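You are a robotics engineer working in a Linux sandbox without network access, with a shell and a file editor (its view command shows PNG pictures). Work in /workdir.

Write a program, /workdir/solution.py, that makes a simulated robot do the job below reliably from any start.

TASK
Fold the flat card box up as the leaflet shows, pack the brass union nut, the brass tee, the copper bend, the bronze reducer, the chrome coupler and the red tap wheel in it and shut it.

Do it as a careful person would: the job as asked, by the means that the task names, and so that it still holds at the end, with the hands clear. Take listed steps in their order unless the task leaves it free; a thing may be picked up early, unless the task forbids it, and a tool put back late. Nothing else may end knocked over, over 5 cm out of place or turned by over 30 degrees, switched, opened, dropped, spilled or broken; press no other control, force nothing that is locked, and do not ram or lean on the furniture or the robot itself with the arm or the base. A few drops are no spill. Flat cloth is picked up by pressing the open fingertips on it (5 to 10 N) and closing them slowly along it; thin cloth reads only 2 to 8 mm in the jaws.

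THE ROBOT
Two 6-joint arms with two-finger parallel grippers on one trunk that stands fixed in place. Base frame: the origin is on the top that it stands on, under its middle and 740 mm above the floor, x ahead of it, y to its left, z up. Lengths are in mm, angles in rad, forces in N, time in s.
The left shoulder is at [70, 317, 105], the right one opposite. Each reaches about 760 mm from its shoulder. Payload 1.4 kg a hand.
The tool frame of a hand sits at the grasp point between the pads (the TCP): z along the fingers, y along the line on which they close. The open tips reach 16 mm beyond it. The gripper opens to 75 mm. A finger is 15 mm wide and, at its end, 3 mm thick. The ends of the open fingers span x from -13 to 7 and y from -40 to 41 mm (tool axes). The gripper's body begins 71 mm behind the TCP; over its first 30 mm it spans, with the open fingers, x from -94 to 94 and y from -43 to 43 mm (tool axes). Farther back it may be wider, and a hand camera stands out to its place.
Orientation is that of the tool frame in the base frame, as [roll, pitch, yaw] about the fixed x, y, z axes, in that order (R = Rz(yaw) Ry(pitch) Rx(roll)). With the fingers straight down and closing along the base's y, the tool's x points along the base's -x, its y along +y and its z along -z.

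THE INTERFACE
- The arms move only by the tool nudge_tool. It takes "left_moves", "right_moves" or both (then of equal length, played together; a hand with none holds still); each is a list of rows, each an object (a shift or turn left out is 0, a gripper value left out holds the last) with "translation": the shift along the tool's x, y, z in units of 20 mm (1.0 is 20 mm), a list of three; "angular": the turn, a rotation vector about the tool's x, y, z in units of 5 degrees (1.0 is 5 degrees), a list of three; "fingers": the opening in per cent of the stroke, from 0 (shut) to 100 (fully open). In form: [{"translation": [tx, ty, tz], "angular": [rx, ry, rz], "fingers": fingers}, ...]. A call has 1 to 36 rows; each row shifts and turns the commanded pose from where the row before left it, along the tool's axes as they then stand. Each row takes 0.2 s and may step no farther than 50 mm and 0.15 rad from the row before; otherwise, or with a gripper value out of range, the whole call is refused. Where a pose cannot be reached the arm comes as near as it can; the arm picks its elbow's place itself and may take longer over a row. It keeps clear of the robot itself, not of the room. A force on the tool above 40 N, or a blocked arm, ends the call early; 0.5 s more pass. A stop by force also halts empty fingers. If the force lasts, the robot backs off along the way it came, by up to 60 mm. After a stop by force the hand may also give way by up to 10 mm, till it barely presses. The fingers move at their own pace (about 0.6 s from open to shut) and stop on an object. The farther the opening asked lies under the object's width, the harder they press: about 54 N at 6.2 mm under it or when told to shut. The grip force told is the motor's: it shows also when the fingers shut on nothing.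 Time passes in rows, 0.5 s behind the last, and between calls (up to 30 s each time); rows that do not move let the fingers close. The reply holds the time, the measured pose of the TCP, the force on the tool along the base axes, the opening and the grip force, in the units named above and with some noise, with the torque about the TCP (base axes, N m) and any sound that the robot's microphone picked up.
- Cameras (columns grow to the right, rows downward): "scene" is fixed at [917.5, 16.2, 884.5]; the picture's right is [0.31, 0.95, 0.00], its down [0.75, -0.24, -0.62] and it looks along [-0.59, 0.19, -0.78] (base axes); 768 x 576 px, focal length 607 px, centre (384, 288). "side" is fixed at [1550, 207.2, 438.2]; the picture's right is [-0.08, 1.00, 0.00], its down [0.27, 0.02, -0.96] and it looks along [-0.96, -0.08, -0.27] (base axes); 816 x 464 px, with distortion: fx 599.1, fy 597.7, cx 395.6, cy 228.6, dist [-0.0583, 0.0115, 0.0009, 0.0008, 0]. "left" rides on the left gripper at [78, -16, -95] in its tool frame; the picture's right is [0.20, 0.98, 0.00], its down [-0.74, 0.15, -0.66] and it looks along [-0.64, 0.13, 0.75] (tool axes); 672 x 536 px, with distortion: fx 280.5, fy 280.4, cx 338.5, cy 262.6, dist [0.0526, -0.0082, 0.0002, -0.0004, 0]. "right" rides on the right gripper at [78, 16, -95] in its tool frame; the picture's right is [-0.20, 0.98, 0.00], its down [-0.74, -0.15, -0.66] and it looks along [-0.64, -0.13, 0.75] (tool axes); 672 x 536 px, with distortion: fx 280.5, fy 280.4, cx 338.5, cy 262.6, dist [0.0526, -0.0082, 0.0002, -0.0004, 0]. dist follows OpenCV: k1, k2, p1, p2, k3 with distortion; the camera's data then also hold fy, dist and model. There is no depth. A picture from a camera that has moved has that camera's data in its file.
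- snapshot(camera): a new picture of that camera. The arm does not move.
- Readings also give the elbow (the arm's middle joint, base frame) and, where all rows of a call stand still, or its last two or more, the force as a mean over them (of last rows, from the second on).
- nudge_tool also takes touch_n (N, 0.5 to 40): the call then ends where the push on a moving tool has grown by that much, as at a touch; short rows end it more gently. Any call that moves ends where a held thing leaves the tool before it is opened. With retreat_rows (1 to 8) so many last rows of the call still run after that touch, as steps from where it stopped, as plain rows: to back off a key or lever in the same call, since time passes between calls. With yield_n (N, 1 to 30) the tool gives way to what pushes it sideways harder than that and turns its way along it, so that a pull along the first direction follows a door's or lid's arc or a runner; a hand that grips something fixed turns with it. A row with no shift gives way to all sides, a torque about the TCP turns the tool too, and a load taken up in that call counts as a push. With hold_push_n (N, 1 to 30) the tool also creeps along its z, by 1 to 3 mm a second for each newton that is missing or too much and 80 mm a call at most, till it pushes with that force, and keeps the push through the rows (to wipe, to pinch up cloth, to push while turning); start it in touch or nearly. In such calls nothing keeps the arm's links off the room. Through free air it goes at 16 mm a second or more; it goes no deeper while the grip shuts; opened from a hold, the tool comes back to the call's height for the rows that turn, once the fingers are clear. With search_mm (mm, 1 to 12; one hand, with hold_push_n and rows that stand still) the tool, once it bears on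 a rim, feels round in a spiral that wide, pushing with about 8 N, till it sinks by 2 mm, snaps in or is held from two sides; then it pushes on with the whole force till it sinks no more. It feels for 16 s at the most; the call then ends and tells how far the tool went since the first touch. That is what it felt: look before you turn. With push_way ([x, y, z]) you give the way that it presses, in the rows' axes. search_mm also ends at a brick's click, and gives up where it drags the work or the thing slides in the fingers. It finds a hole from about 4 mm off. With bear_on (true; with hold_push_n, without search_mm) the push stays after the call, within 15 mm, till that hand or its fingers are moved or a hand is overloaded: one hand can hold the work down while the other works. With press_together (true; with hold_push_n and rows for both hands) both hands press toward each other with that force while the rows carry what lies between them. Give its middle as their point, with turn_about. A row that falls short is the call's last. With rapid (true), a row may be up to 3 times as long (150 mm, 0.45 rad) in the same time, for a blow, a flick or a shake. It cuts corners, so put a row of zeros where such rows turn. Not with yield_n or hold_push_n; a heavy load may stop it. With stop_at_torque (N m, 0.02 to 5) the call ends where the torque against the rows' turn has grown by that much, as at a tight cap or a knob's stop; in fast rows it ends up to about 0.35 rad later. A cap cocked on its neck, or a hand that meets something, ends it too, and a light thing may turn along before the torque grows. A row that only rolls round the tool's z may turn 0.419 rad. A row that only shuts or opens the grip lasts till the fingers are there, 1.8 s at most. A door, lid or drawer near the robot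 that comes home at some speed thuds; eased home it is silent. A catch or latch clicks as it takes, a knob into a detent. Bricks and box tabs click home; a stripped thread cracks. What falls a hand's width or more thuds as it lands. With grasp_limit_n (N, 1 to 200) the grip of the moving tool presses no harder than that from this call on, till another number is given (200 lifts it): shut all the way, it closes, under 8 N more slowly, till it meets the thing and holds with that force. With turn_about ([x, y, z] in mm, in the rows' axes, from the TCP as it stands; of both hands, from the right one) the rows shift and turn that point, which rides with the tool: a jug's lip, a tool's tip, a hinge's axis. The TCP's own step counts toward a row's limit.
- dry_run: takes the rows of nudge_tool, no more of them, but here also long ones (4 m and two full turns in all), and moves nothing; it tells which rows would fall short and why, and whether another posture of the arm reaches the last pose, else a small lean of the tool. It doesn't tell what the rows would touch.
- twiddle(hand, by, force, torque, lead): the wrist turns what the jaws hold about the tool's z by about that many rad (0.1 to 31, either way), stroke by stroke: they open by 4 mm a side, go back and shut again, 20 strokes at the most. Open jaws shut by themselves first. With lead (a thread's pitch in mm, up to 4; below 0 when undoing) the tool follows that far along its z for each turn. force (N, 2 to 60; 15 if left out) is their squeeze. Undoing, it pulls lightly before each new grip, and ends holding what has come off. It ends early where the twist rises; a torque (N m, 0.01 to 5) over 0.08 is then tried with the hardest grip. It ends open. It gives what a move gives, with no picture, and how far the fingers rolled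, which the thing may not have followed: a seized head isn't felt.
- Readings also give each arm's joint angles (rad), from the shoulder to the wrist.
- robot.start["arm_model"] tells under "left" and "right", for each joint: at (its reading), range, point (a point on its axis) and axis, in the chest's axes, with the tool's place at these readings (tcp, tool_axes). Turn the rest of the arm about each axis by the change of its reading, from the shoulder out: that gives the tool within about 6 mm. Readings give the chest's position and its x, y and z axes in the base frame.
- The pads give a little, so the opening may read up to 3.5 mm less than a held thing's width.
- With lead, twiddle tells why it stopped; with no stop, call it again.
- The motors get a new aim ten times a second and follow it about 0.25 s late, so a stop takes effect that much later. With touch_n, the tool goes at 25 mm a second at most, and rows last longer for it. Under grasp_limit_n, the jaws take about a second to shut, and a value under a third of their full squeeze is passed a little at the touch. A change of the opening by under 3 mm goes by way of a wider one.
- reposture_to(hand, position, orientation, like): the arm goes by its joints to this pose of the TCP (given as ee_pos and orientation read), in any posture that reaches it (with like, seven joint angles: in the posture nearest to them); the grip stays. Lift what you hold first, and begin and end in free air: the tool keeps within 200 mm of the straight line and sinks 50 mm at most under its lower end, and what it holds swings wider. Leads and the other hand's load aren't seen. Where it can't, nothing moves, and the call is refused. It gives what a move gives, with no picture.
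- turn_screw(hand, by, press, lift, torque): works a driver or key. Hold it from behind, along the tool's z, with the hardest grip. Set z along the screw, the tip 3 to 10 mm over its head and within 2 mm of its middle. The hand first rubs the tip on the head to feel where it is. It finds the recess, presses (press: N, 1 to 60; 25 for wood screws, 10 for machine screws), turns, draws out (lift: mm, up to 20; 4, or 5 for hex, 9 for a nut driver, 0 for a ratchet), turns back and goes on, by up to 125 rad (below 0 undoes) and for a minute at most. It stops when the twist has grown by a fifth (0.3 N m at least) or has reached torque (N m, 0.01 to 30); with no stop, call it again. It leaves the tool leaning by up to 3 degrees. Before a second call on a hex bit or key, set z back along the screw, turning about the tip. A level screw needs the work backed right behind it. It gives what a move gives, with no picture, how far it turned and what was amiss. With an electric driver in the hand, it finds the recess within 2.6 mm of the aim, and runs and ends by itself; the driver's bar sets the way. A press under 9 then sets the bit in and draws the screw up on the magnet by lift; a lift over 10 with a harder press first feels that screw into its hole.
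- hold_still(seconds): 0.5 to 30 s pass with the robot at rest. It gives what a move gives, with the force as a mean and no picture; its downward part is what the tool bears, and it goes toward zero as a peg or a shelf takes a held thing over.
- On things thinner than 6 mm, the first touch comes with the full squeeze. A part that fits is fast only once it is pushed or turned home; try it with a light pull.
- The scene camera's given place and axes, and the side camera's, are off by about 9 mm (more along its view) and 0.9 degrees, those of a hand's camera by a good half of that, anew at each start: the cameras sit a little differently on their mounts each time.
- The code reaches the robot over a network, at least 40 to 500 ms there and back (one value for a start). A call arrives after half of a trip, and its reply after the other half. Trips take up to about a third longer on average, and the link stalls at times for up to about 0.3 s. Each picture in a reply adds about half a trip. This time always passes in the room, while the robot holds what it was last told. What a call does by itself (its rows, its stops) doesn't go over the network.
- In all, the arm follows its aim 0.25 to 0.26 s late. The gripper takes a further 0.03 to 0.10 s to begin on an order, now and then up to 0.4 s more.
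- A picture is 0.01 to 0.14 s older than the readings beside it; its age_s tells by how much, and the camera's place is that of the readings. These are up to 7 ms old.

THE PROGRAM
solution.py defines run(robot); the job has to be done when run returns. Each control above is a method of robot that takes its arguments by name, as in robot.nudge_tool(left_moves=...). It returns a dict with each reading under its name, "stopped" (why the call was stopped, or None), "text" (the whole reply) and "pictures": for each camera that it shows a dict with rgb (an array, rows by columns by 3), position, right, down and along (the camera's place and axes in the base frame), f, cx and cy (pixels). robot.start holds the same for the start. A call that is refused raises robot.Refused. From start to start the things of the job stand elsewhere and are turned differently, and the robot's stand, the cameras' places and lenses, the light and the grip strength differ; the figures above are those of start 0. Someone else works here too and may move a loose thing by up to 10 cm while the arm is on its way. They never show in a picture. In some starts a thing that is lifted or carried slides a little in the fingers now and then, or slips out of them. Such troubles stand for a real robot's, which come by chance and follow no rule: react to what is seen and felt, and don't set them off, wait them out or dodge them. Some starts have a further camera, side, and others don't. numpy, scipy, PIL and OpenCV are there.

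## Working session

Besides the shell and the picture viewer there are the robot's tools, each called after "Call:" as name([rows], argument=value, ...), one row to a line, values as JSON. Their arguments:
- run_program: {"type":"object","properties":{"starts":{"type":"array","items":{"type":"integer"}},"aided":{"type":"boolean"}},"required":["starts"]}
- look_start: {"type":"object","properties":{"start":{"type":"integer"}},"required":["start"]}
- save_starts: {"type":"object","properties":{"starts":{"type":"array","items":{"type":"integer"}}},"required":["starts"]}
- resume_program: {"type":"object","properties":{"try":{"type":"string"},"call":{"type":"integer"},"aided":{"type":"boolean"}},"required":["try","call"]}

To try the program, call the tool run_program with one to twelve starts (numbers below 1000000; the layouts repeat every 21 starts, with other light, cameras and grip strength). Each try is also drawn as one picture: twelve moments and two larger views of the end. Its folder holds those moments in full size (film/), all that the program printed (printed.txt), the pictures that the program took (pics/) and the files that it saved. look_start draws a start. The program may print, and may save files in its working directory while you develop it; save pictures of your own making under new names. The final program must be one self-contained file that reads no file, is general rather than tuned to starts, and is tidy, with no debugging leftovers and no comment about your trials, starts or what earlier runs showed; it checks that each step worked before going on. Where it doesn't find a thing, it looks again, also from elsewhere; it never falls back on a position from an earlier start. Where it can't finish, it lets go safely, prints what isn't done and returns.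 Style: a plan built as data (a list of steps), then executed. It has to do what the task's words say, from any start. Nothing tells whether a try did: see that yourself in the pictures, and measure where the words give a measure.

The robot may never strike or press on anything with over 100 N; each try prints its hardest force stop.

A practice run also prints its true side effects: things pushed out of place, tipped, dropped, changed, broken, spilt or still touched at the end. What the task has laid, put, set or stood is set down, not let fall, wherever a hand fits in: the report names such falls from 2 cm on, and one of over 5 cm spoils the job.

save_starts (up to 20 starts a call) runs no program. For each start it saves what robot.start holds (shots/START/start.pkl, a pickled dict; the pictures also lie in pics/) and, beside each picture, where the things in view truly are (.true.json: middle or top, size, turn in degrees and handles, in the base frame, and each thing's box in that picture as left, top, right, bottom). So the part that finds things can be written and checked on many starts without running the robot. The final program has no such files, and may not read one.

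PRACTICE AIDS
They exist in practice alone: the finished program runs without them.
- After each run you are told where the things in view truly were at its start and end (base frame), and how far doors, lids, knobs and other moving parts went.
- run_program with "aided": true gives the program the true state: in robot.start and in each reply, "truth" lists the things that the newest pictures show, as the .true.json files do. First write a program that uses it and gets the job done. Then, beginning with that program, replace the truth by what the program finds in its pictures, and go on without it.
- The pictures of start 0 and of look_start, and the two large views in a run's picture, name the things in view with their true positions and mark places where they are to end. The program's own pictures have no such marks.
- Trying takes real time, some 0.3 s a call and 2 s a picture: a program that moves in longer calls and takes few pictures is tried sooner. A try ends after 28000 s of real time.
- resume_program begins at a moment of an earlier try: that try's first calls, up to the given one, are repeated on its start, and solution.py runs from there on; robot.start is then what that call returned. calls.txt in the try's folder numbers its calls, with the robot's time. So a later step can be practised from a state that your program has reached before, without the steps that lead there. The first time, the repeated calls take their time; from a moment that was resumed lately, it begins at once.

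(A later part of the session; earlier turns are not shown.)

```bash
cd /workdir; cat src/a_core.py src/b_box.py src/c_sight.py
```

```text
"""Fold a flat mailer box, pack six fittings in it and shut it.

Lengths are in mm, forces in N and angles in degrees, except for joint angles.
The pose of a hand is that of the point between the very ends of its fingers.
The box frame lies under the middle of the box's floor: x to its right, y to its lid, z up.
The table frame lies on the table's edge: x along it, y inward.
"""
import math
import re
from collections import namedtuple
from contextlib import suppress
from itertools import combinations, product
from operator import itemgetter

import cv2
import numpy as np
from numpy.linalg import inv, norm
from scipy.optimize import least_squares
from scipy.spatial.distance import cdist
from scipy.spatial.transform import Rotation

HANDS = ("left", "right")
OTHER = {"left": "right", "right": "left"}
UP = np.array([0, 0, 1.0])


class Failed(Exception):
    """A step did not work."""


# ---------------------------------------------------------------- geometry

def sin(degrees):
    return np.sin(np.radians(degrees))


def cos(degrees):
    return np.cos(np.radians(degrees))


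def unit(v):
    v = np.asarray(v, float)
    return v / np.maximum(norm(v, axis=-1, keepdims=True), 1e-9)


def compass(way):
    return np.array([cos(way), sin(way), 0.0])


def bearing(v):
    return math.degrees(math.atan2(v[1], v[0]))


def wrap(angle, period=360):
    return (angle + period / 2) % period - period / 2


def rotation(vector):
    return cv2.Rodrigues(np.asarray(vector, float))[0]


def rotation_vector(R):
    w = np.array([R[2, 1] - R[1, 2], R[0, 2] - R[2, 0], R[1, 0] - R[0, 1]]) / 2
    c = (np.trace(R) - 1) / 2
    if norm(w) < 1e-6:
        return w if c > 0 else cv2.Rodrigues(np.ascontiguousarray(R))[0].ravel()
    return unit(w) * math.atan2(norm(w), c)


def turn(axis, degrees):
    return rotation(np.eye(3)["xyz".index(axis)] * math.radians(degrees))


def pose(position=(0, 0, 0), R=np.eye(3)):
    T = np.eye(4)
    T[:3, :3], T[:3, 3] = R, position
    return T


def shift(x=0, y=0, z=0):
    return pose([x, y, z])


def planar(x, y, yaw):
    return pose([x, y, 0], turn("z", yaw))


def yaw_of(T):
    return bearing(T[:3, 0])


def about(point, R):
    return pose(np.asarray(point) - R @ point, R)


def small_motion(x):
    """The pose for a shift in mm and a rotation vector in degrees."""
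    return pose(x[:3], rotation(np.radians(x[3:])))


def apply(T, points):
    return np.asarray(points, float) @ T[:3, :3].T + T[:3, 3]


def blend(A, B, t):
    R = rotation(rotation_vector(B[:3, :3] @ A[:3, :3].T) * t) @ A[:3, :3]
    return pose(A[:3, 3] * (1 - t) + B[:3, 3] * t, R)


def strides(A, B, step, angle):
    """How many strides of that length and that angle (rad) lie between two poses."""
    return max(norm(A[:3, 3] - B[:3, 3]) / step, norm(rotation_vector(A[:3, :3].T @ B[:3, :3])) / angle)


def upright(heading, pitch=0):
    """Fingers down, the camera looking along heading, the tips ahead of the wrist by pitch."""
    return turn("z", heading) @ turn("y", -pitch) @ np.diag([-1.0, 1, -1])


def leaning(heading, way, amount):
    """As upright, but with the fingers pointing toward the compass direction way by amount."""
    return rotation(math.radians(amount) * compass(way - 90)) @ upright(heading)


def pointing(z, x):
    """The fingers point along z, and the camera's side faces x as nearly as it can."""
    z = unit(z)
    x = unit(x - z * np.dot(x, z))
    return np.c_[x, np.cross(z, x), z]


# ---------------------------------------------------------------- the arms

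TIP = shift(z=16)
JOINTS = [0, 1, 3, 4, 5, 6]
STIFFNESS = np.array([80, 80, 80, 10, 10, 10.0])                # N m per rad
STICTION = np.radians([0.36, 0.8, 0.8, 0.5, 0.4, 0.45])         # how far a joint trails its aim
LINK_MASS = np.array([1.4, 1.0, 0.45, 0.4, 0.7])
FINGER_BALLS = np.array([(-2, 2, -3, 7), (-5, 3, -13, 11), (-11, 5, -26, 16), (-20, 7, -44, 25), (-30, 9, -64, 34.0)])
HAND_BALLS = np.array([(x, y, -95, 36.0) for x in (-20, -70) for y in (-20, 20)]
                      + [(-44, 0, -140, 36), (-44, 0, -190, 38)])

# An arm's errors: joint offsets, sag per N m of weight, its foot's shift and tilt, its camera's shift and turn.
ERROR_MEAN = np.r_[np.zeros(6), 0, 0.08, 0.3, 0.45, 0.8, 0.4, np.zeros(11)]
ERROR_SPREAD = np.r_[[2.5] * 6, 0.01, 0.08, 0.2, 0.3, 0.5, 0.5, 8, 8, 4, 0.4, 0.4, 3, 3, 6, [0.5] * 3]


def reading(reply, hand):
    roll, pitch, yaw = np.degrees(reply[hand + "_orientation"])
    return pose(reply[hand + "_ee_pos"], turn("z", yaw) @ turn("y", pitch) @ turn("x", roll))


def camera_pose(picture):
    u, _, v = np.linalg.svd(np.array([picture["right"], picture["down"], picture["along"]], float).T)
    return pose(picture["position"], u @ v)


class Arm:
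    """Kinematics of one arm, its measured errors, and what its soft joints were last told."""

    def __init__(self, name, start):
        model, chest = start["arm_model"][name], np.array(start["chest position"])
        self.name = name
        self.zero = np.array(model["at"])[JOINTS]
        self.axes = unit(np.array(model["axis"])[JOINTS])
        self.points = np.array(model["point"])[JOINTS] + chest
        self.limits = np.array(model["range"])[JOINTS]
        u, _, v = np.linalg.svd(np.array(model["tool_axes"]).T)
        self.tool = pose(np.array(model["tcp"]) + chest, u @ v)
        self.mount = inv(reading(start, name) @ TIP) @ camera_pose(start["pictures"][name])
        self.foot = self.points[0] * [1, 1, 0]
        self.errors = ERROR_MEAN.copy()
        self.told = self.tool.copy()
        self.goal, self.push, self.drag = self.zero.copy(), np.zeros(3), np.zeros(6)

    def chain(self, q):
        """The TCP as the motors reckon it, and the joints' axes and places."""
        T, axes, points = np.eye(4), np.empty((6, 3)), np.empty((6, 3))
        for i, angle in enumerate(q - self.zero):
            axes[i], points[i] = T[:3, :3] @ self.axes[i], apply(T, self.points[i])
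            T = T @ about(self.points[i], rotation(self.axes[i] * angle))
        return T @ self.tool, axes, points

    def weight_torque(self, q):
        T, axes, p = self.chain(q)
        centres = np.vstack([(p[1:4] + p[2:5]) / 2, p[5], apply(T, [-40, 0, -90])])
        borne = LINK_MASS * (np.arange(1, 6) >= np.arange(6)[:, None])
        lever = ((centres - p[:, None]) * borne[..., None]).sum(1)
        return 9.81e-3 * (lever[:, 0] * axes[:, 1] - lever[:, 1] * axes[:, 0])

    def true_chain(self, q, errors=None):
        e = self.errors if errors is None else errors
        T, axes, points = self.chain(q + np.radians(e[:6] + e[6:12] * self.weight_torque(q)))
        return small_motion(np.r_[e[12:17], 0]) @ T @ TIP, axes, points + e[12:15]

    def tip(self, q, errors=None):
        return self.true_chain(q, errors)[0]

    def true_mount(self, errors=None):
        return self.mount @ small_motion((self.errors if errors is None else errors)[17:])

    def balls(self, q, width):
        """Balls (x, y, z, radius) that cover the arm and its hand; the last one is the camera."""
        T, axes, p = self.true_chain(q)
        finger = FINGER_BALLS + [0, width / 2, 0, 0]
        hand = np.vstack([finger, finger * [1, -1, 1, 1], HAND_BALLS, [*self.mount[:3, 3] - [0, 0, 8], 24]])
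        hand[:, :3] = apply(T, hand[:, :3])
        forearm = p[3] + 0.97 * rotation(0.24 * axes[2]) @ (p[2] - p[3])
        motor = axes[4] if self.name == "left" else -axes[4]
        links = np.vstack([np.linspace(p[0], p[1], 2), np.linspace(p[1], p[2], 7),
                           np.linspace(forearm, p[3], 7), np.linspace(p[3], p[4], 2), p[4] + 55 * motor])
        return np.vstack([np.c_[links, np.full(len(links), 38)], hand])

    def ideal_joints(self, T):
        wrist = apply(T, [-44, 0, -182.2]) - self.points[0]
        azimuth = math.atan2(wrist[1], wrist[0])
        R = rotation([0, 0, -azimuth]) @ T[:3, :3]
        pitch, side = math.atan2(R[0, 2], R[2, 2]) % (2 * np.pi), math.asin(np.clip(R[1, 2], -1, 1))
        x = math.hypot(wrist[0], wrist[1]) - 20 - 74 * math.sin(pitch)
        z = wrist[2] - 40.9 - 74 * math.cos(pitch)
        upper, lower = 264, 252.3
        bend = math.acos(np.clip((x * x + z * z - upper ** 2 - lower ** 2) / (2 * upper * lower), -1, 1))
        shoulder = math.atan2(x, z) - math.atan2(lower * math.sin(bend), upper + lower * math.cos(bend))
        elbow = bend + 0.2402
        R = rotation([side, 0, 0]) @ rotation([0, -pitch, 0]) @ R
        k = 1 if self.name == "right" else -1
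        return np.array([k * azimuth, shoulder, elbow, pitch - shoulder - elbow,
                         np.pi / 2 - k * side, k * math.atan2(R[1, 0], R[0, 0])])

    def solve(self, T):
        """Joints for a pose, and by how much they miss it; the hand tilts outward where it must."""
        low, high = self.limits[:, 0] + 0.03, self.limits[:, 1] - 0.03
        across = compass(bearing(T[:3, 3] - self.foot) - 90)
        for tilt in np.arange(0, 45, 0.5):
            aim = pose(T[:3, 3], rotation(across * math.radians(tilt)) @ T[:3, :3])
            q = self.ideal_joints(aim)
            if q[3] > high[3] + 0.15 or q[2] < 0.3:
                continue
            for _ in range(4):
                q = self.ideal_joints(aim @ inv(self.tip(q)) @ self.chain(q)[0] @ TIP)
            if q[3] <= high[3] - 0.02 and q[2] > 0.55:
                break
        q = np.clip(q, low, high)
        return q, strides(self.tip(q), T, 1, math.radians(1))

    def swing(self, start, end):
        """Even steps from one set of joints to another, each short enough for a row."""
        places = [self.chain(q)[0] for q in np.linspace(start, end, 5)]
        n = math.ceil(4 * max(strides(A, B, 42, 0.13) for A, B in zip(places, places[1:])))
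        return list(np.linspace(start, end, max(n, 1) + 1)[1:])

    def force_for(self, q, distance):
        """The push that would shift the free fingertips by that vector."""
        T, axes, points = self.true_chain(q)
        levers = np.cross(axes, T[:3, 3] - points)
        return np.linalg.solve(levers.T @ (levers / STIFFNESS[:, None]) / 1000, distance)

    def mind(self, q):
        """Where friction has left a free joint off its aim, pull it the way that it has to go."""
        if not self.push.any():
            self.drag = np.where(abs(self.goal - q) > STICTION / 2, np.sign(self.goal - q), self.drag)

    def row(self, q, push):
        """The row that brings the joints to q while the fingertips push with that force."""
        T, axes, points = self.true_chain(q)
        self.drag = np.clip(self.drag + (q - self.goal) / math.radians(0.15), -1, 1)
        self.goal, self.push = q, push
        torque = np.cross(axes, T[:3, 3] - points) @ push / 1000
        move = inv(self.told) @ self.chain(q + self.drag * STICTION + torque / STIFFNESS)[0]
        move = blend(np.eye(4), move, 1 / max(1, strides(np.eye(4), move, 49, 0.148)))
        self.told = self.told @ move
        return {"translation": (move[:3, 3] / 20).tolist(),
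                "angular": (np.degrees(rotation_vector(move[:3, :3])) / 5).tolist()}
# ---------------------------------------------------------------- the box

CARD = 3.0
Panel = namedtuple("Panel", "parent hinge axis outline")


def mirrored(outline):
    return [(-x, y) for x, y in outline[::-1]]


def whole(right_half):
    return right_half + mirrored(right_half)


def pair(name, parent, hinge, axis, outline):
    """A panel on the right and its mirror image on the left."""
    return {"right " + name: Panel(parent.replace("*", "right"), hinge, axis, outline),
            "left " + name: Panel(parent.replace("*", "left"), (-hinge[0], hinge[1]),
                                  (axis[0], -axis[1]), mirrored(outline))}


PANELS = {
    "floor": Panel(None, None, None, whole([(96.5, -69.2), (96.5, 68.9)])),
    **pair("side", "floor", (96.5, 0), (0, -1), [(96.5, -66.5), (141.6, -66.5), (141.6, 66.5), (96.5, 66.5)]),
    **pair("front ear", "* side", (0, -65.8), (-1, 0),
           [(99.8, -65.8), (99.8, -123.4), (129.5, -123.4), (139.4, -104), (139.4, -65.8)]),
    **pair("back ear", "* side", (0, 65.8), (1, 0),
           [(100, 65.8), (139.9, 65.8), (139.9, 100), (130, 118.8), (100, 118.8)]),
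    "front wall": Panel("floor", (0, -69.2), (-1, 0), whole([(97.5, -114.3), (97.5, -69.2)])),
    "wall top": Panel("front wall", (0, -114.3), (-1, 0), whole([(96.5, -121), (96.5, -114.3)])),
    "inner wall": Panel("wall top", (0, -121), (-1, 0), whole(
        [(36, -162.4), (36, -165.4), (70, -165.4), (70, -162.4), (90.5, -162.4), (93.5, -121)])),
    "back wall": Panel("floor", (0, 68.9), (1, 0), whole([(96.7, 68.9), (96.7, 113.9)])),
    "lid": Panel("back wall", (0, 113.9), (1, 0), whole([(91.8, 113.9), (91.8, 241.9)])),
    **pair("wing", "lid", (91.8, 0), (0, -1),
           [(91.8, 119), (98, 121), (109, 130), (122, 146), (129.5, 161), (129.5, 221), (93.5, 236), (91.8, 236)]),
    "flap": Panel("lid", (0, 241.9), (1, 0), whole([(87, 241.9), (77.5, 280)])),
}
SLOT = [(34.7, -63.9), (34.7, -59.5), (71.5, -59.5), (71.5, -63.9)]


def panel_poses(angles):
    """Where each panel lies in the box frame when the creases are folded by these angles."""
    poses = {}
    for name, panel in PANELS.items():
        poses[name] = np.eye(4)
        if panel.parent:
            R = rotation(math.radians(angles.get(name, 0)) * np.array([*panel.axis, 0.0]))
            poses[name] = poses[panel.parent] @ about([*panel.hinge, CARD / 2], R)
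    return poses


def carried_by(name):
    """A panel and all that hang on it."""
    return [name] + [n for child, p in PANELS.items() if p.parent == name for n in carried_by(child)]


def within(outline, points):
    a = np.array(outline, float)
    b = np.roll(a, -1, 0)
    x, y = points[:, :1], points[:, 1:2]
    spans = (a[:, 1] > y) != (b[:, 1] > y)
    slope = (b[:, 0] - a[:, 0]) / np.where(b[:, 1] == a[:, 1], 1, b[:, 1] - a[:, 1])
    return (spans & (x < a[:, 0] + (y - a[:, 1]) * slope)).sum(1) % 2 == 1


def rim_of(name, spacing=4):
    """Points along a panel's rim, the way along it with the card on the left, and the crease each lies on."""
    points, along = [], []
    for outline in [PANELS[name].outline] + ([SLOT, mirrored(SLOT)] if name == "floor" else []):
        for a, b in zip(np.array(outline), np.roll(outline, -1, 0)):
            n = int(norm(b - a) / spacing + 0.3)
            points += [[*(a + (b - a) * (i + 0.5) / n), CARD / 2] for i in range(n)]
            along += [unit([*(b - a), 0])] * n
    points, along = np.array(points), np.array(along)
    crease = np.full(len(points), "", object)
    for other, panel in PANELS.items():
        if name == panel.parent or other == PANELS[name].parent:
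            crease[within(panel.outline, points + np.cross(along, UP))] = other if name == panel.parent else name
    return points, along, crease


RIMS = {name: rim_of(name) for name in PANELS}


def card_points(angles):
    """Points all over the card, in the box frame."""
    return np.vstack([apply(T, RIMS[name][0][::3] * k + RIMS[name][0].mean(0) * (1 - k))
                      for name, T in panel_poses(angles).items() for k in ((1, 0.7, 0.4) if name == "lid" else (1,))])


def behind_card(points, eye, poses):
    """Which points the panels at these poses hide from the eye."""
    hidden = np.zeros(len(points), bool)
    for name, T in poses.items():
        local = apply(inv(T), np.vstack([eye, points])) - [0, 0, CARD / 2]
        a, b = local[0], local[1:]
        beyond = np.flatnonzero(b[:, 2] * np.sign(a[2]) < -0.5)
        crossing = a + (b[beyond] - a) * (a[2] / (a[2] - b[beyond, 2:]))
        hidden[beyond] |= within(PANELS[name].outline, crossing)
    return hidden


def visible_edges(view, frame, angles, panels=PANELS):
    """Those panels' edges that the view shows: points, ways along them, and which lie level on top."""
    poses, eye = panel_poses(angles), apply(inv(frame), view.pose[:3, 3])
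    found = []
    for name in panels:
        points, along, crease = RIMS[name]
        T = poses[name]
        face = apply(T, points + UP * math.copysign(CARD / 2, apply(inv(T), eye)[2] - CARD / 2))
        keep = np.array([not c or c in panels and abs(angles.get(c, 0)) > 35 for c in crease])
        keep &= ~behind_card(face, eye, {n: P for n, P in poses.items() if n != name})
        found.append((face[keep], along[keep] @ T[:3, :3].T, (crease[keep] == "") & (T[2, 2] > 0.95)))
    points, along, level = (np.concatenate(part) for part in zip(*found))
    keep = view.shows(apply(frame, points))
    return points[keep], along[keep], level[keep]
# ---------------------------------------------------------------- seeing the box

class View:
    """A picture, the pose of its camera, and balls that cover the robot at that moment."""

    def __init__(self, picture, camera, balls):
        self.pose, self.balls = camera, balls
        self.rgb = np.asarray(picture["rgb"], np.float32)
        self.focal = np.array([picture["f"], picture.get("fy", picture["f"])])
        self.centre = np.array([picture["cx"], picture["cy"]])
        self.lens = picture.get("dist", np.zeros(5))
        self.cardness = np.log(np.maximum(self.rgb @ np.float32([0.5, 0.5, -0.5]), 0) + 20)
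        self.warmth = cv2.GaussianBlur(np.log((self.rgb[..., 0] + 8) / (self.rgb[..., 2] + 8)), (0, 0), 1)
        self.slopes = {}

    def pixels(self, points, camera=None):
        camera = self.pose if camera is None else camera
        c = (points - camera[:3, 3]) @ camera[:3, :3]
        depth = np.maximum(c[..., 2], 1e-3)
        x, y = c[..., 0] / depth, c[..., 1] / depth
        k1, k2, p1, p2, k3 = self.lens
        r = np.minimum(x * x + y * y, 3)
        bent = [x * k + 2 * p1 * x * y + p2 * (r + 2 * x * x), y * k + 2 * p2 * x * y + p1 * (r + 2 * y * y)]
        return np.stack(bent, -1) * self.focal + self.centre

    def shows(self, points):
        pixels = self.pixels(points)
        framed = ((pixels > 3) & (pixels < np.array(self.rgb.shape[1::-1]) - 4)).all(-1)
        rays, centres = points - self.pose[:3, 3], self.balls[:, :3] - self.pose[:3, 3]
        length = norm(rays, axis=-1, keepdims=True)
        onward = (rays / length) @ centres.T
        nearest = np.clip(onward, 0, length)
        miss = (centres ** 2).sum(1) - 2 * nearest * onward + nearest ** 2
        return framed & (miss > self.balls[:, 3] ** 2).all(-1)

    def slope(self, blur):
        """The gradient of cardness, scaled so that a step reads alike at every blur."""
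        if blur not in self.slopes:
            smooth = cv2.GaussianBlur(self.cardness, (0, 0), blur)
            self.slopes[blur] = np.dstack(np.gradient(smooth)[::-1]) * np.float32(2.5 * math.hypot(blur, 1))
        return self.slopes[blur]

    def edge_response(self, points, along, level, tolerance):
        """From -1 to 1: how well the picture shows an edge within so many mm of each point."""
        scale = self.focal[0] / np.median(norm(points[0] - self.pose[:3, 3], axis=-1))
        at = self.pixels(points)
        way = unit(self.pixels(points + along) - at)
        g = sample(self.slope(2 ** max(round(math.log2(tolerance * scale)), 0)), at)
        inward = g[..., 0] * way[..., 1] - g[..., 1] * way[..., 0]
        return (np.where(level, inward, abs(inward)) - abs((g * way).sum(-1))) / (norm(g, axis=-1) + 0.2)


def sample(image, pixels):
    return cv2.remap(image, pixels.astype(np.float32), None, cv2.INTER_LINEAR, borderMode=cv2.BORDER_REPLICATE)


def grid(*axes):
    return np.stack(np.meshgrid(*axes, indexing="ij"), -1).reshape(-1, len(axes))


def placed(points, moves):
    """The points once for each move (x, y, yaw)."""
    c, s = cos(moves[:, 2:]), sin(moves[:, 2:])
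    x, y, z = points.T
    return np.stack([c * x - s * y + moves[:, :1], s * x + c * y + moves[:, 1:2], z + 0 * c], -1)


def find_box(views, frame, angles, reach, twist, panels=PANELS, finest=0.4):
    """The box frame near the given one that fits the views best, and how well it fits (0 to 1)."""
    step, quality = max(reach / 8, 2.0), 0
    while step >= finest:
        turns = max(math.ceil(twist / step * 3), 1)
        shifts = np.arange(-reach, reach + 0.01, step)
        moves = grid(shifts, shifts, np.linspace(-twist, twist, 2 * turns + 1))
        score, count = np.zeros(len(moves)), 0
        for view in views:
            points, along, level = visible_edges(view, frame, angles, panels)
            if len(points) < 20:
                continue
            every = slice(None, None, max(int(step / 3), 1))
            points, along, level = points[every], along[every], level[every]
            count += len(points)
            for i in range(0, len(moves), 2000):
                part = moves[i:i + 2000]
                score[i:i + 2000] += view.edge_response(
                    apply(frame, placed(points, part)), placed(along, part * [0, 0, 1]) @ frame[:3, :3].T,
                    level, step * 0.6).sum(1)
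        if not count:
            return frame, 0
        frame, quality = frame @ planar(*moves[score.argmax()]), score.max() / count
        reach, twist, step = step * 1.5, step / 2, step / 2
    return frame, quality


def search_box(view, centre, angles):
    """As find_box, for a box that may be turned any way and lie far from that point."""
    guesses = [find_box([view], planar(*centre[:2], yaw), angles, 150, 15, finest=8) for yaw in range(0, 360, 30)]
    guesses.sort(key=lambda guess: -guess[1])
    return max((find_box([view], frame, angles, 16, 4) for frame, _ in guesses[:3]), key=lambda guess: guess[1])


def find_angle(views, frame, angles, name, likely):
    """The angle of a crease that fits the views best, and how well it fits (0 to 1)."""
    trials, scores, counts = np.arange(0, 131, 2.0), [], []
    slack = 2.4 if name in carried_by("back wall") else 1.2
    for angle in trials:
        response = []
        for view in views:
            points, along, level = visible_edges(view, frame, {**angles, name: angle}, carried_by(name))
            if len(points):
                near = apply(frame, points + slack * np.vstack([np.eye(3), -np.eye(3), np.zeros(3)])[:, None])
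                response += [*view.edge_response(near, along @ frame[:3, :3].T, level, 0.6 * slack).max(0)]
        scores.append(np.sum(response))
        counts.append(len(response))
    scores, counts = np.array(scores), np.array(counts)
    usual = np.median(scores / np.maximum(counts, 1))
    best = np.argmax((scores - usual * counts) / np.sqrt(counts + 10) + 1.2 * np.exp(-((trials - likely) / 14) ** 2))
    return trials[best], scores[best] / (counts[best] + 5)


def rough_camera(view, frame):
    """Where the camera stood, seen from the flat blank, by ever narrower rounds of random trials."""
    eye = apply(inv(frame), view.pose[:3, 3])
    points, along, level = (part[::2] for part in visible_edges(view, frame, {}))
    random, mean, spread = np.random.default_rng(0), np.zeros(6), np.diag([15, 15, 6, 2.5, 2.5, 3.0]) ** 2
    for tolerance in np.geomspace(9, 1.2, 12):
        moves = random.multivariate_normal(mean, spread, 1200)
        turns = Rotation.from_rotvec(moves[:, 3:], degrees=True).as_matrix().transpose(0, 2, 1)
        moved = (points - eye) @ turns + eye + moves[:, None, :3]
        score = view.edge_response(apply(frame, moved), along @ turns @ frame[:3, :3].T, level, tolerance).mean(1)
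        best = moves[np.argsort(-score)[:50]]
        mean, spread = best.mean(0), np.cov(best.T) * 1.5
    return inv(frame @ shift(*mean[:3]) @ about(eye, rotation(np.radians(mean[3:])))) @ view.pose


def find_camera(view, frame):
    """As rough_camera, but to a fraction of a pixel; None if the blank does not show as it should."""
    if len(visible_edges(view, frame, {})[0]) < 80:
        return None
    camera = rough_camera(view, frame)
    points, along, _ = visible_edges(view, view.pose @ inv(camera), {})
    brightness = cv2.GaussianBlur(view.rgb[..., :2].mean(2) + 25, (0, 0), 0.7)
    for reach in (6, 4, 3, 3):
        at = view.pixels(points, camera)
        outward = unit(view.pixels(points + along, camera) - at)[:, ::-1] * [-1, 1]
        offsets = np.arange(-reach - 1, reach + 1.1, 0.5)
        profile = sample(brightness, at[:, None] + outward[:, None] * offsets[:, None])
        fall = (profile[:, :-2] - profile[:, 2:]) / (profile.max(1, keepdims=True) + 1)
        k = fall[:, 1:-1].argmax(1) + 1
        a, b, c = (fall[np.arange(len(k)), k + i] for i in (-1, 0, 1))
        edge = at + outward * (offsets[k + 1] + np.clip((a - c) / (a - 2 * b + c - 1e-9) / 4, -0.5, 0.5))[:, None]

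        def misses(x):
            return ((view.pixels(points, camera @ small_motion(x)) - edge) * outward).sum(1)[b > 0.05]

        x = least_squares(lambda x: np.r_[misses(x), x * 0.05], np.zeros(6), loss="cauchy", f_scale=reach / 6).x
        fitting = (abs(misses(x)) < 1).sum()
        camera = camera @ small_motion(x)
    return camera if fitting > max(60, 0.6 * len(points)) else None


FINGERTIPS = np.array([(6, -39.5, 0), (6, 39.5, 0)])


def find_fingertips(arm, views):
    """The pixels of the two open fingertips, which stay dark while the card passes behind them."""
    cardness = np.max([cv2.GaussianBlur(np.exp(view.cardness), (0, 0), 0.7) for view in views], 0)
    tips = []
    for x, y in views[0].pixels(FINGERTIPS, arm.mount).astype(int):
        window = cardness[y - 40:y + 50, x - 40:x + 40]
        threshold = (np.median(window[:30]) + np.percentile(window[-15:], 10)) / 2
        _, labels, stats, _ = cv2.connectedComponentsWithStats((window < threshold).astype(np.uint8))
        finger = 1 + stats[1:, cv2.CC_STAT_AREA].argmax()
        top = stats[finger, cv2.CC_STAT_TOP]
        tips.append([x - 40 + np.nonzero(labels[top:top + 2] == finger)[1].mean(), y - 40.5 + top])
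    return np.array(tips)


Sighting = namedtuple("Sighting", "hand joints view camera placement")


def fit_arms(arms, sightings, placements):
    """Both arms' errors and the blank's placements that fit the sightings best, and each sighting's miss."""
    views = {hand: [s.view for s in sightings if s.hand == hand] for hand in HANDS}
    tips = {hand: find_fingertips(arms[hand], views[hand]) for hand in HANDS}
    sightings = [s for s in sightings if s.camera is not None]

    def unpack(x):
        errors = dict(zip(HANDS, ERROR_MEAN + x[:46].reshape(2, -1) * ERROR_SPREAD))
        return errors, [T @ planar(*move) for T, move in zip(placements, x[46:].reshape(-1, 3))]

    def misses(errors, frames):
        for s in sightings:
            arm, e = arms[s.hand], errors[s.hand]
            miss = inv(arm.tip(s.joints, e)) @ frames[s.placement] @ s.camera @ inv(arm.true_mount(e))
            yield np.r_[miss[:3, 3], np.degrees(rotation_vector(miss[:3, :3])) * 2.5]

    def residuals(x):
        errors, frames = unpack(x)
        off = [views[h][0].pixels(FINGERTIPS, arms[h].true_mount(errors[h])) - tips[h] for h in HANDS]
        return np.r_[np.ravel(list(misses(errors, frames))) / 0.7, np.ravel(off) / 1.5, x[:46], x[46:] / 100]

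    errors, frames = unpack(least_squares(residuals, np.zeros(46 + 3 * len(placements)), method="lm", ftol=1e-3).x)
    return errors, frames, [norm(miss) for miss in misses(errors, frames)]


def find_table(views, blank, arms):
    """The table frame, from the edge that the right arm is clamped to, where the warm wood ends.

    Its origin lies abreast of the left arm.
    """
    way, distance, foot, flat = -20, 60, arms["right"].foot, panel_poses({})
    for ways, distances, gap in ((np.arange(-70, 71, 1.0), np.arange(-48, 49, 4.0), 9),
                                 (np.arange(-2, 2.1, 0.1), np.arange(-14, 14.1, 1.0), 2.5)):
        lines = grid(way + ways, distance + distances)
        outward = np.c_[cos(lines[:, 0]), sin(lines[:, 0])]
        moves = np.c_[foot[:2] + lines[:, 1:] * outward, lines[:, 0]]
        spots = [placed(grid([side], np.linspace(100, 750, 28), [0]), moves) for side in (-gap, gap)]
        bare = ~behind_card(apply(inv(blank), spots[0]).reshape(-1, 3), 1000 * UP, flat).reshape(len(lines), -1)
        score = np.zeros(len(lines))
        for view in views:
            shown = view.shows(spots[0]) & view.shows(spots[1]) & bare
            step = np.subtract(*(sample(view.warmth, view.pixels(p)) for p in spots))
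            above = outward @ (view.pose[:2, 3] - foot[:2]) < lines[:, 1]
            score += (np.clip(step, -0.15, 0.15) * shown).sum(1) * above
        way, distance = lines[score.argmax()]
    if score.max() < 1:
        raise Failed("the table's edge is not to be seen")
    table = planar(*(foot + distance * compass(way))[:2], way + 90)
    return table @ shift(x=apply(inv(table), arms["left"].foot)[0])
```

```bash
cd /workdir; cat src/d_fittings.py src/f_blank.py src/g_look.py src/k_pack.py
```

```text
# ---------------------------------------------------------------- seeing the fittings

# Hues: the range of red's share in its warmth. Balls of that radius about the cores make up its shape.
# Grasps: the direction of closing, the width there, and the place (x, y).
Fitting = namedtuple("Fitting", "hues cores radius grasps")


def ring(hues, width, height):
    cores = [(width / 2 - 4) * compass(way) + z * UP for way in range(0, 360, 15) for z in (4 - height / 2, 0, height / 2 - 4)]
    return Fitting(hues, np.array(cores), 4.5, [(way, width, 0, 0) for way in range(0, 180, 15)])


def pipes(hues, ends, grasps, radius=8.5):
    return Fitting(hues, np.vstack([np.linspace([*a, 0], [*b, 0], 10) for a, b in ends]), radius, grasps)


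BRASS = (-0.3, 0.26)
FITTINGS = {
    "brass union nut": ring(BRASS, 34, 15),
    "brass tee": pipes(BRASS, [((-16, -6), (16, -6)), ((0, -6), (0, 9))], [(90, 31, 0, 0), (0, 44, 0, -3)]),
    "copper bend": pipes((0.45, 0.6), [((-9, -9), (11, -9)), ((-9, -9), (-9, 11))], [(0, 36, 0, -5), (90, 36, -5, 0)]),
    "bronze reducer": ring((0.33, 0.42), 31, 20),
    "chrome coupler": pipes(None, [((-12, 0), (12, 0))], [(90, 22, 0, 0), (0, 38, 0, 0)], 11),
    "red tap wheel": ring((0.7, 1.05), 38, 15),
}
PIXEL = 1.5             # of a top view
MID_HEIGHT = 12.5
PATCH = grid(*[np.arange(-24, 25) * PIXEL] * 2, [0])


def ramp(value, low, high):
    return np.float32(np.clip((value - low) / (high - low), 0, 1))


def blurred(image, mm):
    return cv2.GaussianBlur(image, (0, 0), mm / PIXEL)


def looks_like(rgb, seen, hues):
    """How much each pixel of a top view looks like metal or paint of those hues, from 0 to 1; chrome has none."""
    red, green, blue = np.log(rgb + 8).transpose(2, 0, 1)
    warmth = red - blue
    if hues:
        hue = (red - green) / np.maximum(warmth, 0.1)
        likeness = ramp(warmth, 0.1, 0.9) * ramp(abs(hue - np.clip(hue, *hues)), 0.14, 0)
        return seen * ramp(likeness, min(np.median(likeness[seen]), 0.7), 0.9)
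    # On the grey tray chrome shows by its glints, on wood and card as a spot that is less warm.
    ground = np.log(cv2.medianBlur(np.uint8(rgb), 41) + np.float32(8))
    ground_warmth, lighter = np.minimum(ground[..., 0] - ground[..., 2], 0.67), blurred(green, 2) - ground[..., 1]
    glints = np.maximum(ramp(np.sqrt(abs(cv2.cornerMinEigenVal(green, 7))), 0.04, 0.2), ramp(lighter, 0.08, 0.44))
    glints *= ramp(blurred(ramp(warmth, 0.4, 0.7), 12), 0.18, 0)
    cool = ramp(blurred(ground_warmth - warmth, 6), 0.1, 0.2) * ramp(lighter, -0.58, -0.18)
    tray = ramp(ground_warmth, 0.41, 0.29)
    return seen * (glints * tray + cool * (1 - tray))


def stencil(cores, radius, ray):
    """A kernel that gives the mean over a shape, as it shows along that ray, less the mean around it."""
    across = np.eye(3) - np.outer(ray, ray)
    beyond = cdist(PATCH @ across, cores @ across).min(1).reshape(49, 49) - radius
    on, around = beyond < 0, (beyond > 2) & (beyond < 8)
    return np.float32(on / on.sum() - around / around.sum())


def matches(fitting, likeness, corner, eye):
    """The best few (score, x, y, yaw) of a fitting in a top view that begins at corner and is seen from eye."""
    blobs = cv2.GaussianBlur(likeness, (0, 0), 6) - cv2.GaussianBlur(likeness, (0, 0), 14)
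    padded = np.pad(likeness, 32)
    for _ in range(4):
        i, j = np.unravel_index(blobs.argmax(), blobs.shape)
        cv2.circle(blobs, (int(j), int(i)), 20, -1, -1)
        place = corner + PIXEL * np.array([i, j, 0])
        yaws = range(0, 360, 6) if len(fitting.grasps) < 3 else [0]
        kernels = (stencil(fitting.cores @ turn("z", -yaw), fitting.radius, unit(place - eye)) for yaw in yaws)
        score = np.array([cv2.matchTemplate(padded[i:i + 65, j:j + 65], kernel, cv2.TM_CCORR) for kernel in kernels])
        k, *offset = np.unravel_index(score.argmax(), score.shape)
        yield score.max(), *(place[:2] + PIXEL * (np.array(offset) - 8)), yaws[k]


def find_fittings(view, frame, half, free):
    """The poses and scores of the fittings within half (x, y) of a level frame's origin, at points that are free."""
    axes = [np.arange(-h, h, PIXEL) for h in half]
    points = apply(frame, grid(*axes, [MID_HEIGHT]))
    seen = (view.shows(points) & free(points)).reshape(len(axes[0]), -1)
    if not seen.any():
        return {}
    rgb = sample(view.rgb, view.pixels(points).reshape(*seen.shape, 2))
    corner, eye = np.array([-half[0], -half[1], MID_HEIGHT]), apply(inv(frame), view.pose[:3, 3])
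    options = [[None] + [(name, *match) for match in matches(fitting, looks_like(rgb, seen, fitting.hues), corner, eye)
                         if match[0] > 0.37] for name, fitting in FITTINGS.items()]
    choices = ([option for option in choice if option] for choice in product(*options))
    apart = (c for c in choices if all(math.dist(a[2:4], b[2:4]) > 22 for a, b in combinations(c, 2)))
    best = max(apart, key=lambda choice: sum(option[1] ** 2 for option in choice))
    return {name: (frame @ planar(*place), score) for name, score, *place in best}
# ---------------------------------------------------------------- finding and placing the blank

# Ways to look at the blank: height of the tips; heading and way of leaning, from the arm's own bearing; lean.
FIRST_LOOKS = [(140, 0, 0, 15), (110, 5, -60, 20), (50, 10, 0, 5), (110, 40, 40, 22)]
CLOSER_LOOKS = [(120, 0, 0, 15), (80, 0, 65, 30), (80, 0, -65, 30), (80, 0, 0, 35), (80, -65, 0, 12), (80, 65, 0, 12)]
AT_EDGE = planar(-55, 29, 0)
PARKING = {"left": (20, 330), "right": (-25, 330)}


def looking_at(target, R, height):
    """The pose of a hand, turned by R, in which its camera shows the target clear of the fingers."""
    eye, ray = R @ [78, 0, -111], R @ [-sin(24), 0, cos(24)]
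    return pose(target - eye - ray * (target[2] - height - eye[2]) / ray[2], R)


def bearing_from(rig, hand, point):
    """The compass direction, in the box frame, in which an arm reaches for that point."""
    return bearing(point - apply(inv(rig.box), rig.arms[hand].foot))


def park(rig, hand, width=75):
    way, radius = PARKING[hand]
    place = rig.arms[hand].foot + radius * compass(way) + 170 * UP
    rig.travel(hand, inv(rig.box) @ pose(place, upright(way, 15)), width)


def search_from_afar(rig):
    """Find the box anywhere in the scene camera's picture."""
    view = rig.view("scene")
    between = (rig.arms["left"].foot + rig.arms["right"].foot) / 2 + [180, 60, 0]
    frame, quality = search_box(view, between, rig.angles)
    if quality < 0.15:
        raise Failed("the box is not to be seen")
    rig.box = frame
    return view


def take_sightings(rig, looks):
    """Look at the flat blank with both hands, and correct the arms' models and the box frame by it."""
    seen, target = [], np.array([0, 10, 0])
    for hand in HANDS:
        way = bearing_from(rig, hand, target)
        for height, heading, toward, lean in looks:
            goal = looking_at(target, leaning(way + heading, way + toward, lean), height)
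            if rig.crowding(hand, [rig.arms[hand].solve(rig.box @ goal)[0]], 75) > 100:
                continue
            rig.travel(hand, goal, 75)
            rig.wait(0.5)
            view = rig.view(hand)
            seen.append(Sighting(hand, rig.joints(hand), view, find_camera(view, rig.box), len(rig.placements)))
        park(rig, hand)
    if any(sum(s.hand == hand and s.camera is not None for s in seen) < 2 for hand in HANDS):
        raise Failed("the hands' cameras do not show the blank")
    errors, frames, misses = fit_arms(rig.arms, rig.sightings + seen, rig.placements + [rig.box])
    if max(misses) > 3.5:
        raise Failed("the looks at the blank disagree")
    for hand in HANDS:
        rig.arms[hand].errors = errors[hand]
    rig.sightings, rig.placements, rig.box = rig.sightings + seen, frames, frames[-1]
    views = []
    for s in rig.sightings:
        if s.placement == 0 and s.camera is not None:
            s.view.pose = frames[0] @ s.camera
            views.append(s.view)
    rig.table = find_table(views, frames[0], rig.arms)


def find_blank(rig):
    for hand in HANDS:
        start = rig.aim(hand)
        rig.move(**{hand: shift(z=max(185 - start[2, 3], 0)) @ start})
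    search_from_afar(rig)
    for hand in HANDS:
        park(rig, hand)
    view = search_from_afar(rig)
    camera = find_camera(view, rig.box)
    take_sightings(rig, FIRST_LOOKS)
    if camera is not None:
        rig.scene = rig.box @ camera


def slide(rig, goal):
    """Press two shut hands on the card and draw it toward a frame, as far as the table bears them."""
    move = inv(rig.box) @ goal

    def spot(hand, place, share=0):
        point = apply(blend(np.eye(4), move, share), [*place, CARD])
        return pose(point, upright(bearing_from(rig, hand, point), 4))

    def borne(hand, place):
        """The largest share of the move that leaves a hand over the table; the card lags behind the hands."""
        return max((share for share in np.arange(0.05, 1.3, 0.05)
                    if (inv(rig.table) @ rig.box @ spot(hand, place, share))[1, 3] > 15), default=0)

    def merit(place):
        arm = rig.arms["right"]
        room = rig.robot_gap("right", arm.balls(arm.solve(rig.box @ spot("right", place))[0], 0))
        return min(room, 14) + 10 * borne("right", place)

    flat = not rig.angles
    places = {"left": (118, 50) if flat else (70, 200)}
    rig.travel("left", shift(z=35) @ spot("left", places["left"]), 0)
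    places["right"] = max([(-118, 50), (-118, 15), (-118, -20), (-115, -55)], key=merit) if flat else (-30, 10)
    rig.travel("right", shift(z=35) @ spot("right", places["right"]), 0)
    share = min(borne(*item) for item in places.items())
    starts, ends = ({hand: spot(hand, places[hand], t) for hand in HANDS} for t in (0, share))
    press = -4 * UP
    pulls = {hand: press + 1.8 * unit((ends[hand] - starts[hand])[:3, 3]) for hand in HANDS}
    rig.move(step=15, **{h: [shift(z=3) @ starts[h], (starts[h], press)] for h in HANDS})
    rig.move(step=12, **{h: [(starts[h], pulls[h]), (ends[h], pulls[h])] for h in HANDS})
    rig.move(step=15, **{h: [ends[h], shift(z=85) @ ends[h]] for h in HANDS})
    rig.box = rig.box @ blend(np.eye(4), move, 0.7 * share)


def at_edge(rig, slack=1.0):
    miss = inv(rig.table @ AT_EDGE) @ rig.box
    return abs(miss[0, 3]) < 12 * slack and abs(miss[1, 3]) < 5 * slack and abs(yaw_of(miss)) < 2.5 * slack


def bring_to_edge(rig):
    """Slide the blank till its front hangs over the table's edge, where fingers get under it."""
    for _ in range(7):
        if at_edge(rig):
            return
        slide(rig, rig.table @ AT_EDGE)
        rig.box, quality = find_box([rig.view(hand) for hand in HANDS], rig.box, rig.angles, 56, 12)
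        if quality < 0.25:
            for hand in HANDS:
                park(rig, hand)
            search_from_afar(rig)
    raise Failed("the blank does not come to the table's edge")


def measured(rig, times):
    return rig.table is not None and len(rig.placements) >= times


def measure_arms(rig):
    for hand in HANDS:
        park(rig, hand)
    take_sightings(rig, CLOSER_LOOKS)
# ---------------------------------------------------------------- keeping track of the box

PINCH = pose([-20, -65.8, 12], upright(0))
WALLS = ("floor", "left side", "right side", "front wall", "left back ear", "right back ear")
LOOKOUTS = {
    "left flank": ("right", pose([-150, 0, 95], upright(0, 15))),
    "left corner": ("right", pose([-160, -90, 85], upright(25, 15))),
    "right flank": ("left", pose([150, 0, 95], upright(-175, 15))),
    "right corner": ("left", pose([170, 110, 110], upright(-130, 15))),
    "by the lid": ("left", pose([190, 190, 150], upright(-165, 25))),
}


def firm_panels(angles):
    """The panels whose places are sure: those that still lie flat, and the walls once they are locked."""
    locked = angles.get("inner wall", 0) > 80
    return [name for name, T in panel_poses(angles).items() if np.allclose(T, np.eye(4)) or locked and name in WALLS]


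def locate(rig, views):
    """Correct the box frame by these views; where it does not fit well, the box is searched for farther off."""
    firm = firm_panels(rig.angles)
    frame, quality = find_box(views, rig.box, rig.angles, 6, 2, firm)
    if quality < 0.35:
        moved, better = find_box(views, rig.box, rig.angles, 40 if rig.holder else 112, 20, firm)
        if better > quality + 0.08:
            frame, quality = moved, better
    if quality > 0.15:
        rig.box = frame
    if rig.pinching:
        jaws = rig.at("right")
        rig.box = rig.box @ planar(*jaws[:2, 3], wrap(yaw_of(jaws), 180)) @ shift(-jaws[0, 3], -PINCH[1, 3])
    return quality > 0.15


def keep_track(rig, cameras):
    """Correct the box frame by these cameras where they are; if they do not show the box, search for it."""
    if not locate(rig, [rig.view(camera) for camera in cameras]):
        search_from_afar(rig)


def look_from(rig, place):
    """A view by a camera where it is, or from a lookout if there is room for the hand."""
    if place in LOOKOUTS:
        place, goal = LOOKOUTS[place]
        if rig.crowding(place, [rig.arms[place].solve(rig.box @ goal)[0]], rig.width(place)) < 100:
            rig.travel(place, goal, rig.width(place))
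    return rig.view(place)


def creases_stand(rig, rounds, creases):
    """Whether each crease, given as (least, usual, most) angle, shows within its bounds.

    Each round adds the views from one or more places, till they show that it is so.
    """
    rig.angles.update({name: usual for name, (_, usual, _) in creases.items()})
    views = []
    for places in rounds:
        views += [look_from(rig, place) for place in places.split(", ")]
        good = locate(rig, views)
        for name, (least, usual, most) in creases.items():
            angle, quality = find_angle(views, rig.box, rig.angles, name, usual)
            if quality > 0.2:
                rig.angles[name] = angle
            good &= quality > 0.2 and least <= angle <= most
        if good:
            return True
    return False
# ---------------------------------------------------------------- packing

SLOTS = [(-52, 33), (0, 33), (52, 33), (-52, -13), (0, -13), (52, -13), (-26, -25), (26, -25)]
OVER_THE_BOX = [pose([0, 25, 95], upright(-90, 10)), pose([20, -35, 100], upright(-90, 5))]
BESIDE_THE_BOX = pose([155, 5, 66], upright(-60, 20))
LEAST_BEND = 0.8            # a straighter elbow is slow to settle
SEARCH_SPOTS = [(280, 150), (130, 110), (420, 170), (280, 60), (200, 260)]      # in the table frame


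def note_fittings(rig, view, frame, half):
    """Note where the fittings lie that a view shows about a frame; a known place is only refined."""
    eye, poses = apply(inv(rig.box), view.pose[:3, 3]), panel_poses(rig.angles)

    def free(points):
        return (apply(inv(rig.table), points)[:, 1] > 5) & ~behind_card(apply(inv(rig.box), points), eye, poses)

    for name, (place, _) in find_fittings(view, frame, half, free).items():
        if norm((rig.fittings.get(name, place) - place)[:2, 3]) < 30:
            rig.fittings[name] = place


def in_the_box(rig, name):
    return name in rig.fittings and (abs((inv(rig.box) @ rig.fittings[name])[:2, 3]) < [90, 62]).all()


def look_into_box(rig, lookout):
    rig.travel("left", lookout, 62)
    view = rig.view("left")
    locate(rig, [view])
    note_fittings(rig, view, rig.box, (96, 66))


def search_for(rig, name):
    """Look for a fitting from afar, then in the box, then over the table from close by."""
    note_fittings(rig, rig.view("scene"), rig.table @ shift(190, 185), (350, 185))
    if name not in rig.fittings:
        look_into_box(rig, OVER_THE_BOX[0])
    for spot in SEARCH_SPOTS:
        if name in rig.fittings:
            return
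        frame = rig.table @ shift(*spot)
        target = (inv(rig.box) @ frame)[:3, 3]
        rig.travel("left", looking_at(target, upright(bearing_from(rig, "left", target) + 15, 15), 110), 62)
        note_fittings(rig, rig.view("left"), frame, (150, 150))
    if name not in rig.fittings:
        raise Failed(f"the {name} is not to be seen")


def hovering(tip, share=1.0):
    return shift(z=30 * share) @ tip @ shift(z=-45 * share)


def grasp_for(rig, name):
    """The best grasp of a fitting that the left hand reaches: its direction, the pose and the width."""
    arm, place = rig.arms["left"], inv(rig.box) @ rig.fittings[name]
    others = [[*T[:2, 3], MID_HEIGHT, 19] for other, T in rig.fittings.items() if other != name]
    reach, present = bearing_from(rig, "left", place[:3, 3]), bearing(rig.aim("left")[:3, 1]) - 90
    grasps = []
    for way, width, x, y in FITTINGS[name].grasps:
        heading = reach + wrap(yaw_of(place) + way + 90 - reach, 180)
        for pitch in range(15, 60, 5):
            tip = pose(apply(place, [x, y, MID_HEIGHT]), upright(heading, pitch)) @ shift(4, 0, 6)
            tip[2, 3] = 7.5
            joints, misses = zip(*(arm.solve(rig.box @ T) for T in (tip, hovering(tip))))
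            if max(misses) < 1.5 and joints[0][2] > LEAST_BEND:
                room = gap(arm.balls(joints[0], width + 16), np.array(others)) if others else 9
                cost = pitch + 0.2 * abs(heading - reach - 15) + 0.1 * abs(wrap(heading - present)) + 0.3 * width
                cost += 4 * max(-room, 0) + 0.05 * rig.crowding("left", joints[:1], width + 16)
                grasps.append((cost + 30 * rig.missed.count((name, way)), way, tip, width))
                break
    if not grasps:
        raise Failed(f"the {name} is out of reach")
    return min(grasps, key=itemgetter(0))[1:]


def pick_up(rig, name):
    """Hover over a fitting till it shows where it is expected, then take it; False if it lies in the box."""
    for _ in range(6):
        if name not in rig.fittings:
            search_for(rig, name)
        if in_the_box(rig, name):
            return False
        way, expected, width = grasp_for(rig, name)
        rig.travel("left", hovering(expected), width + 16)
        note_fittings(rig, rig.view("left"), rig.fittings.pop(name), (135, 135))
        if name not in rig.fittings:
            rig.missed.append((name, way))
            continue
        way, tip, width = grasp_for(rig, name)
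        if strides(tip, expected, 15, 0.3) < 1:
            break
    else:
        raise Failed(f"the {name} does not stay in one place")
    rig.move(step=14, grip={"left": width + 16}, left=[hovering(tip, 0.4), tip])
    rig.grip("left", 0)
    del rig.fittings[name]
    if abs(rig.width("left") - width + 1) > 7:
        rig.missed.append((name, way))
        raise Failed(f"the {name} is not between the jaws")
    rig.carrying = rig.box @ tip
    rig.move(step=15, left=shift(z=40) @ tip)
    return True


def pack(rig, name):
    if rig.holder:
        let_go_of_card(rig)
        park(rig, "right", 32)
    if rig.carrying is None and not pick_up(rig, name):
        return
    width = rig.width("left")
    taken = np.array([(inv(rig.box) @ T)[:2, 3] for T in rig.fittings.values()] + [(999, 999)])
    slot = pose([*max(SLOTS, key=lambda slot: min(norm(taken - slot, axis=1).min(), 36)), 5.5], upright(-90, 17))
    rig.move(step=35, angle=0.12, left=BESIDE_THE_BOX)
    keep_track(rig, ["left", "scene"])
    rig.move(step=35, angle=0.12, left=shift(z=61) @ slot)
    keep_track(rig, ["left"])
    if rig.width("left") < width / 2:
        raise Failed(f"the {name} has slipped out of the jaws")
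    rig.move(step=14, left=[shift(z=55) @ slot, shift(z=14) @ slot, (slot, -UP)])
    rig.carrying = None
    rig.grip("left", rig.width("left") + 9)
    rig.move(step=20, left=shift(z=62) @ slot)
    rig.fittings[name] = rig.box @ slot


def packed(rig, names):
    """Whether these fittings show in the box."""
    if rig.carrying is not None:
        return False
    rig.fittings = {name: place for name, place in rig.fittings.items() if name not in names}
    for lookout in OVER_THE_BOX:
        look_into_box(rig, lookout)
        if all(in_the_box(rig, name) for name in names):
            return True
    return False


def pack_the_rest(rig):
    for name in FITTINGS:
        if not in_the_box(rig, name):
            pack(rig, name)
```

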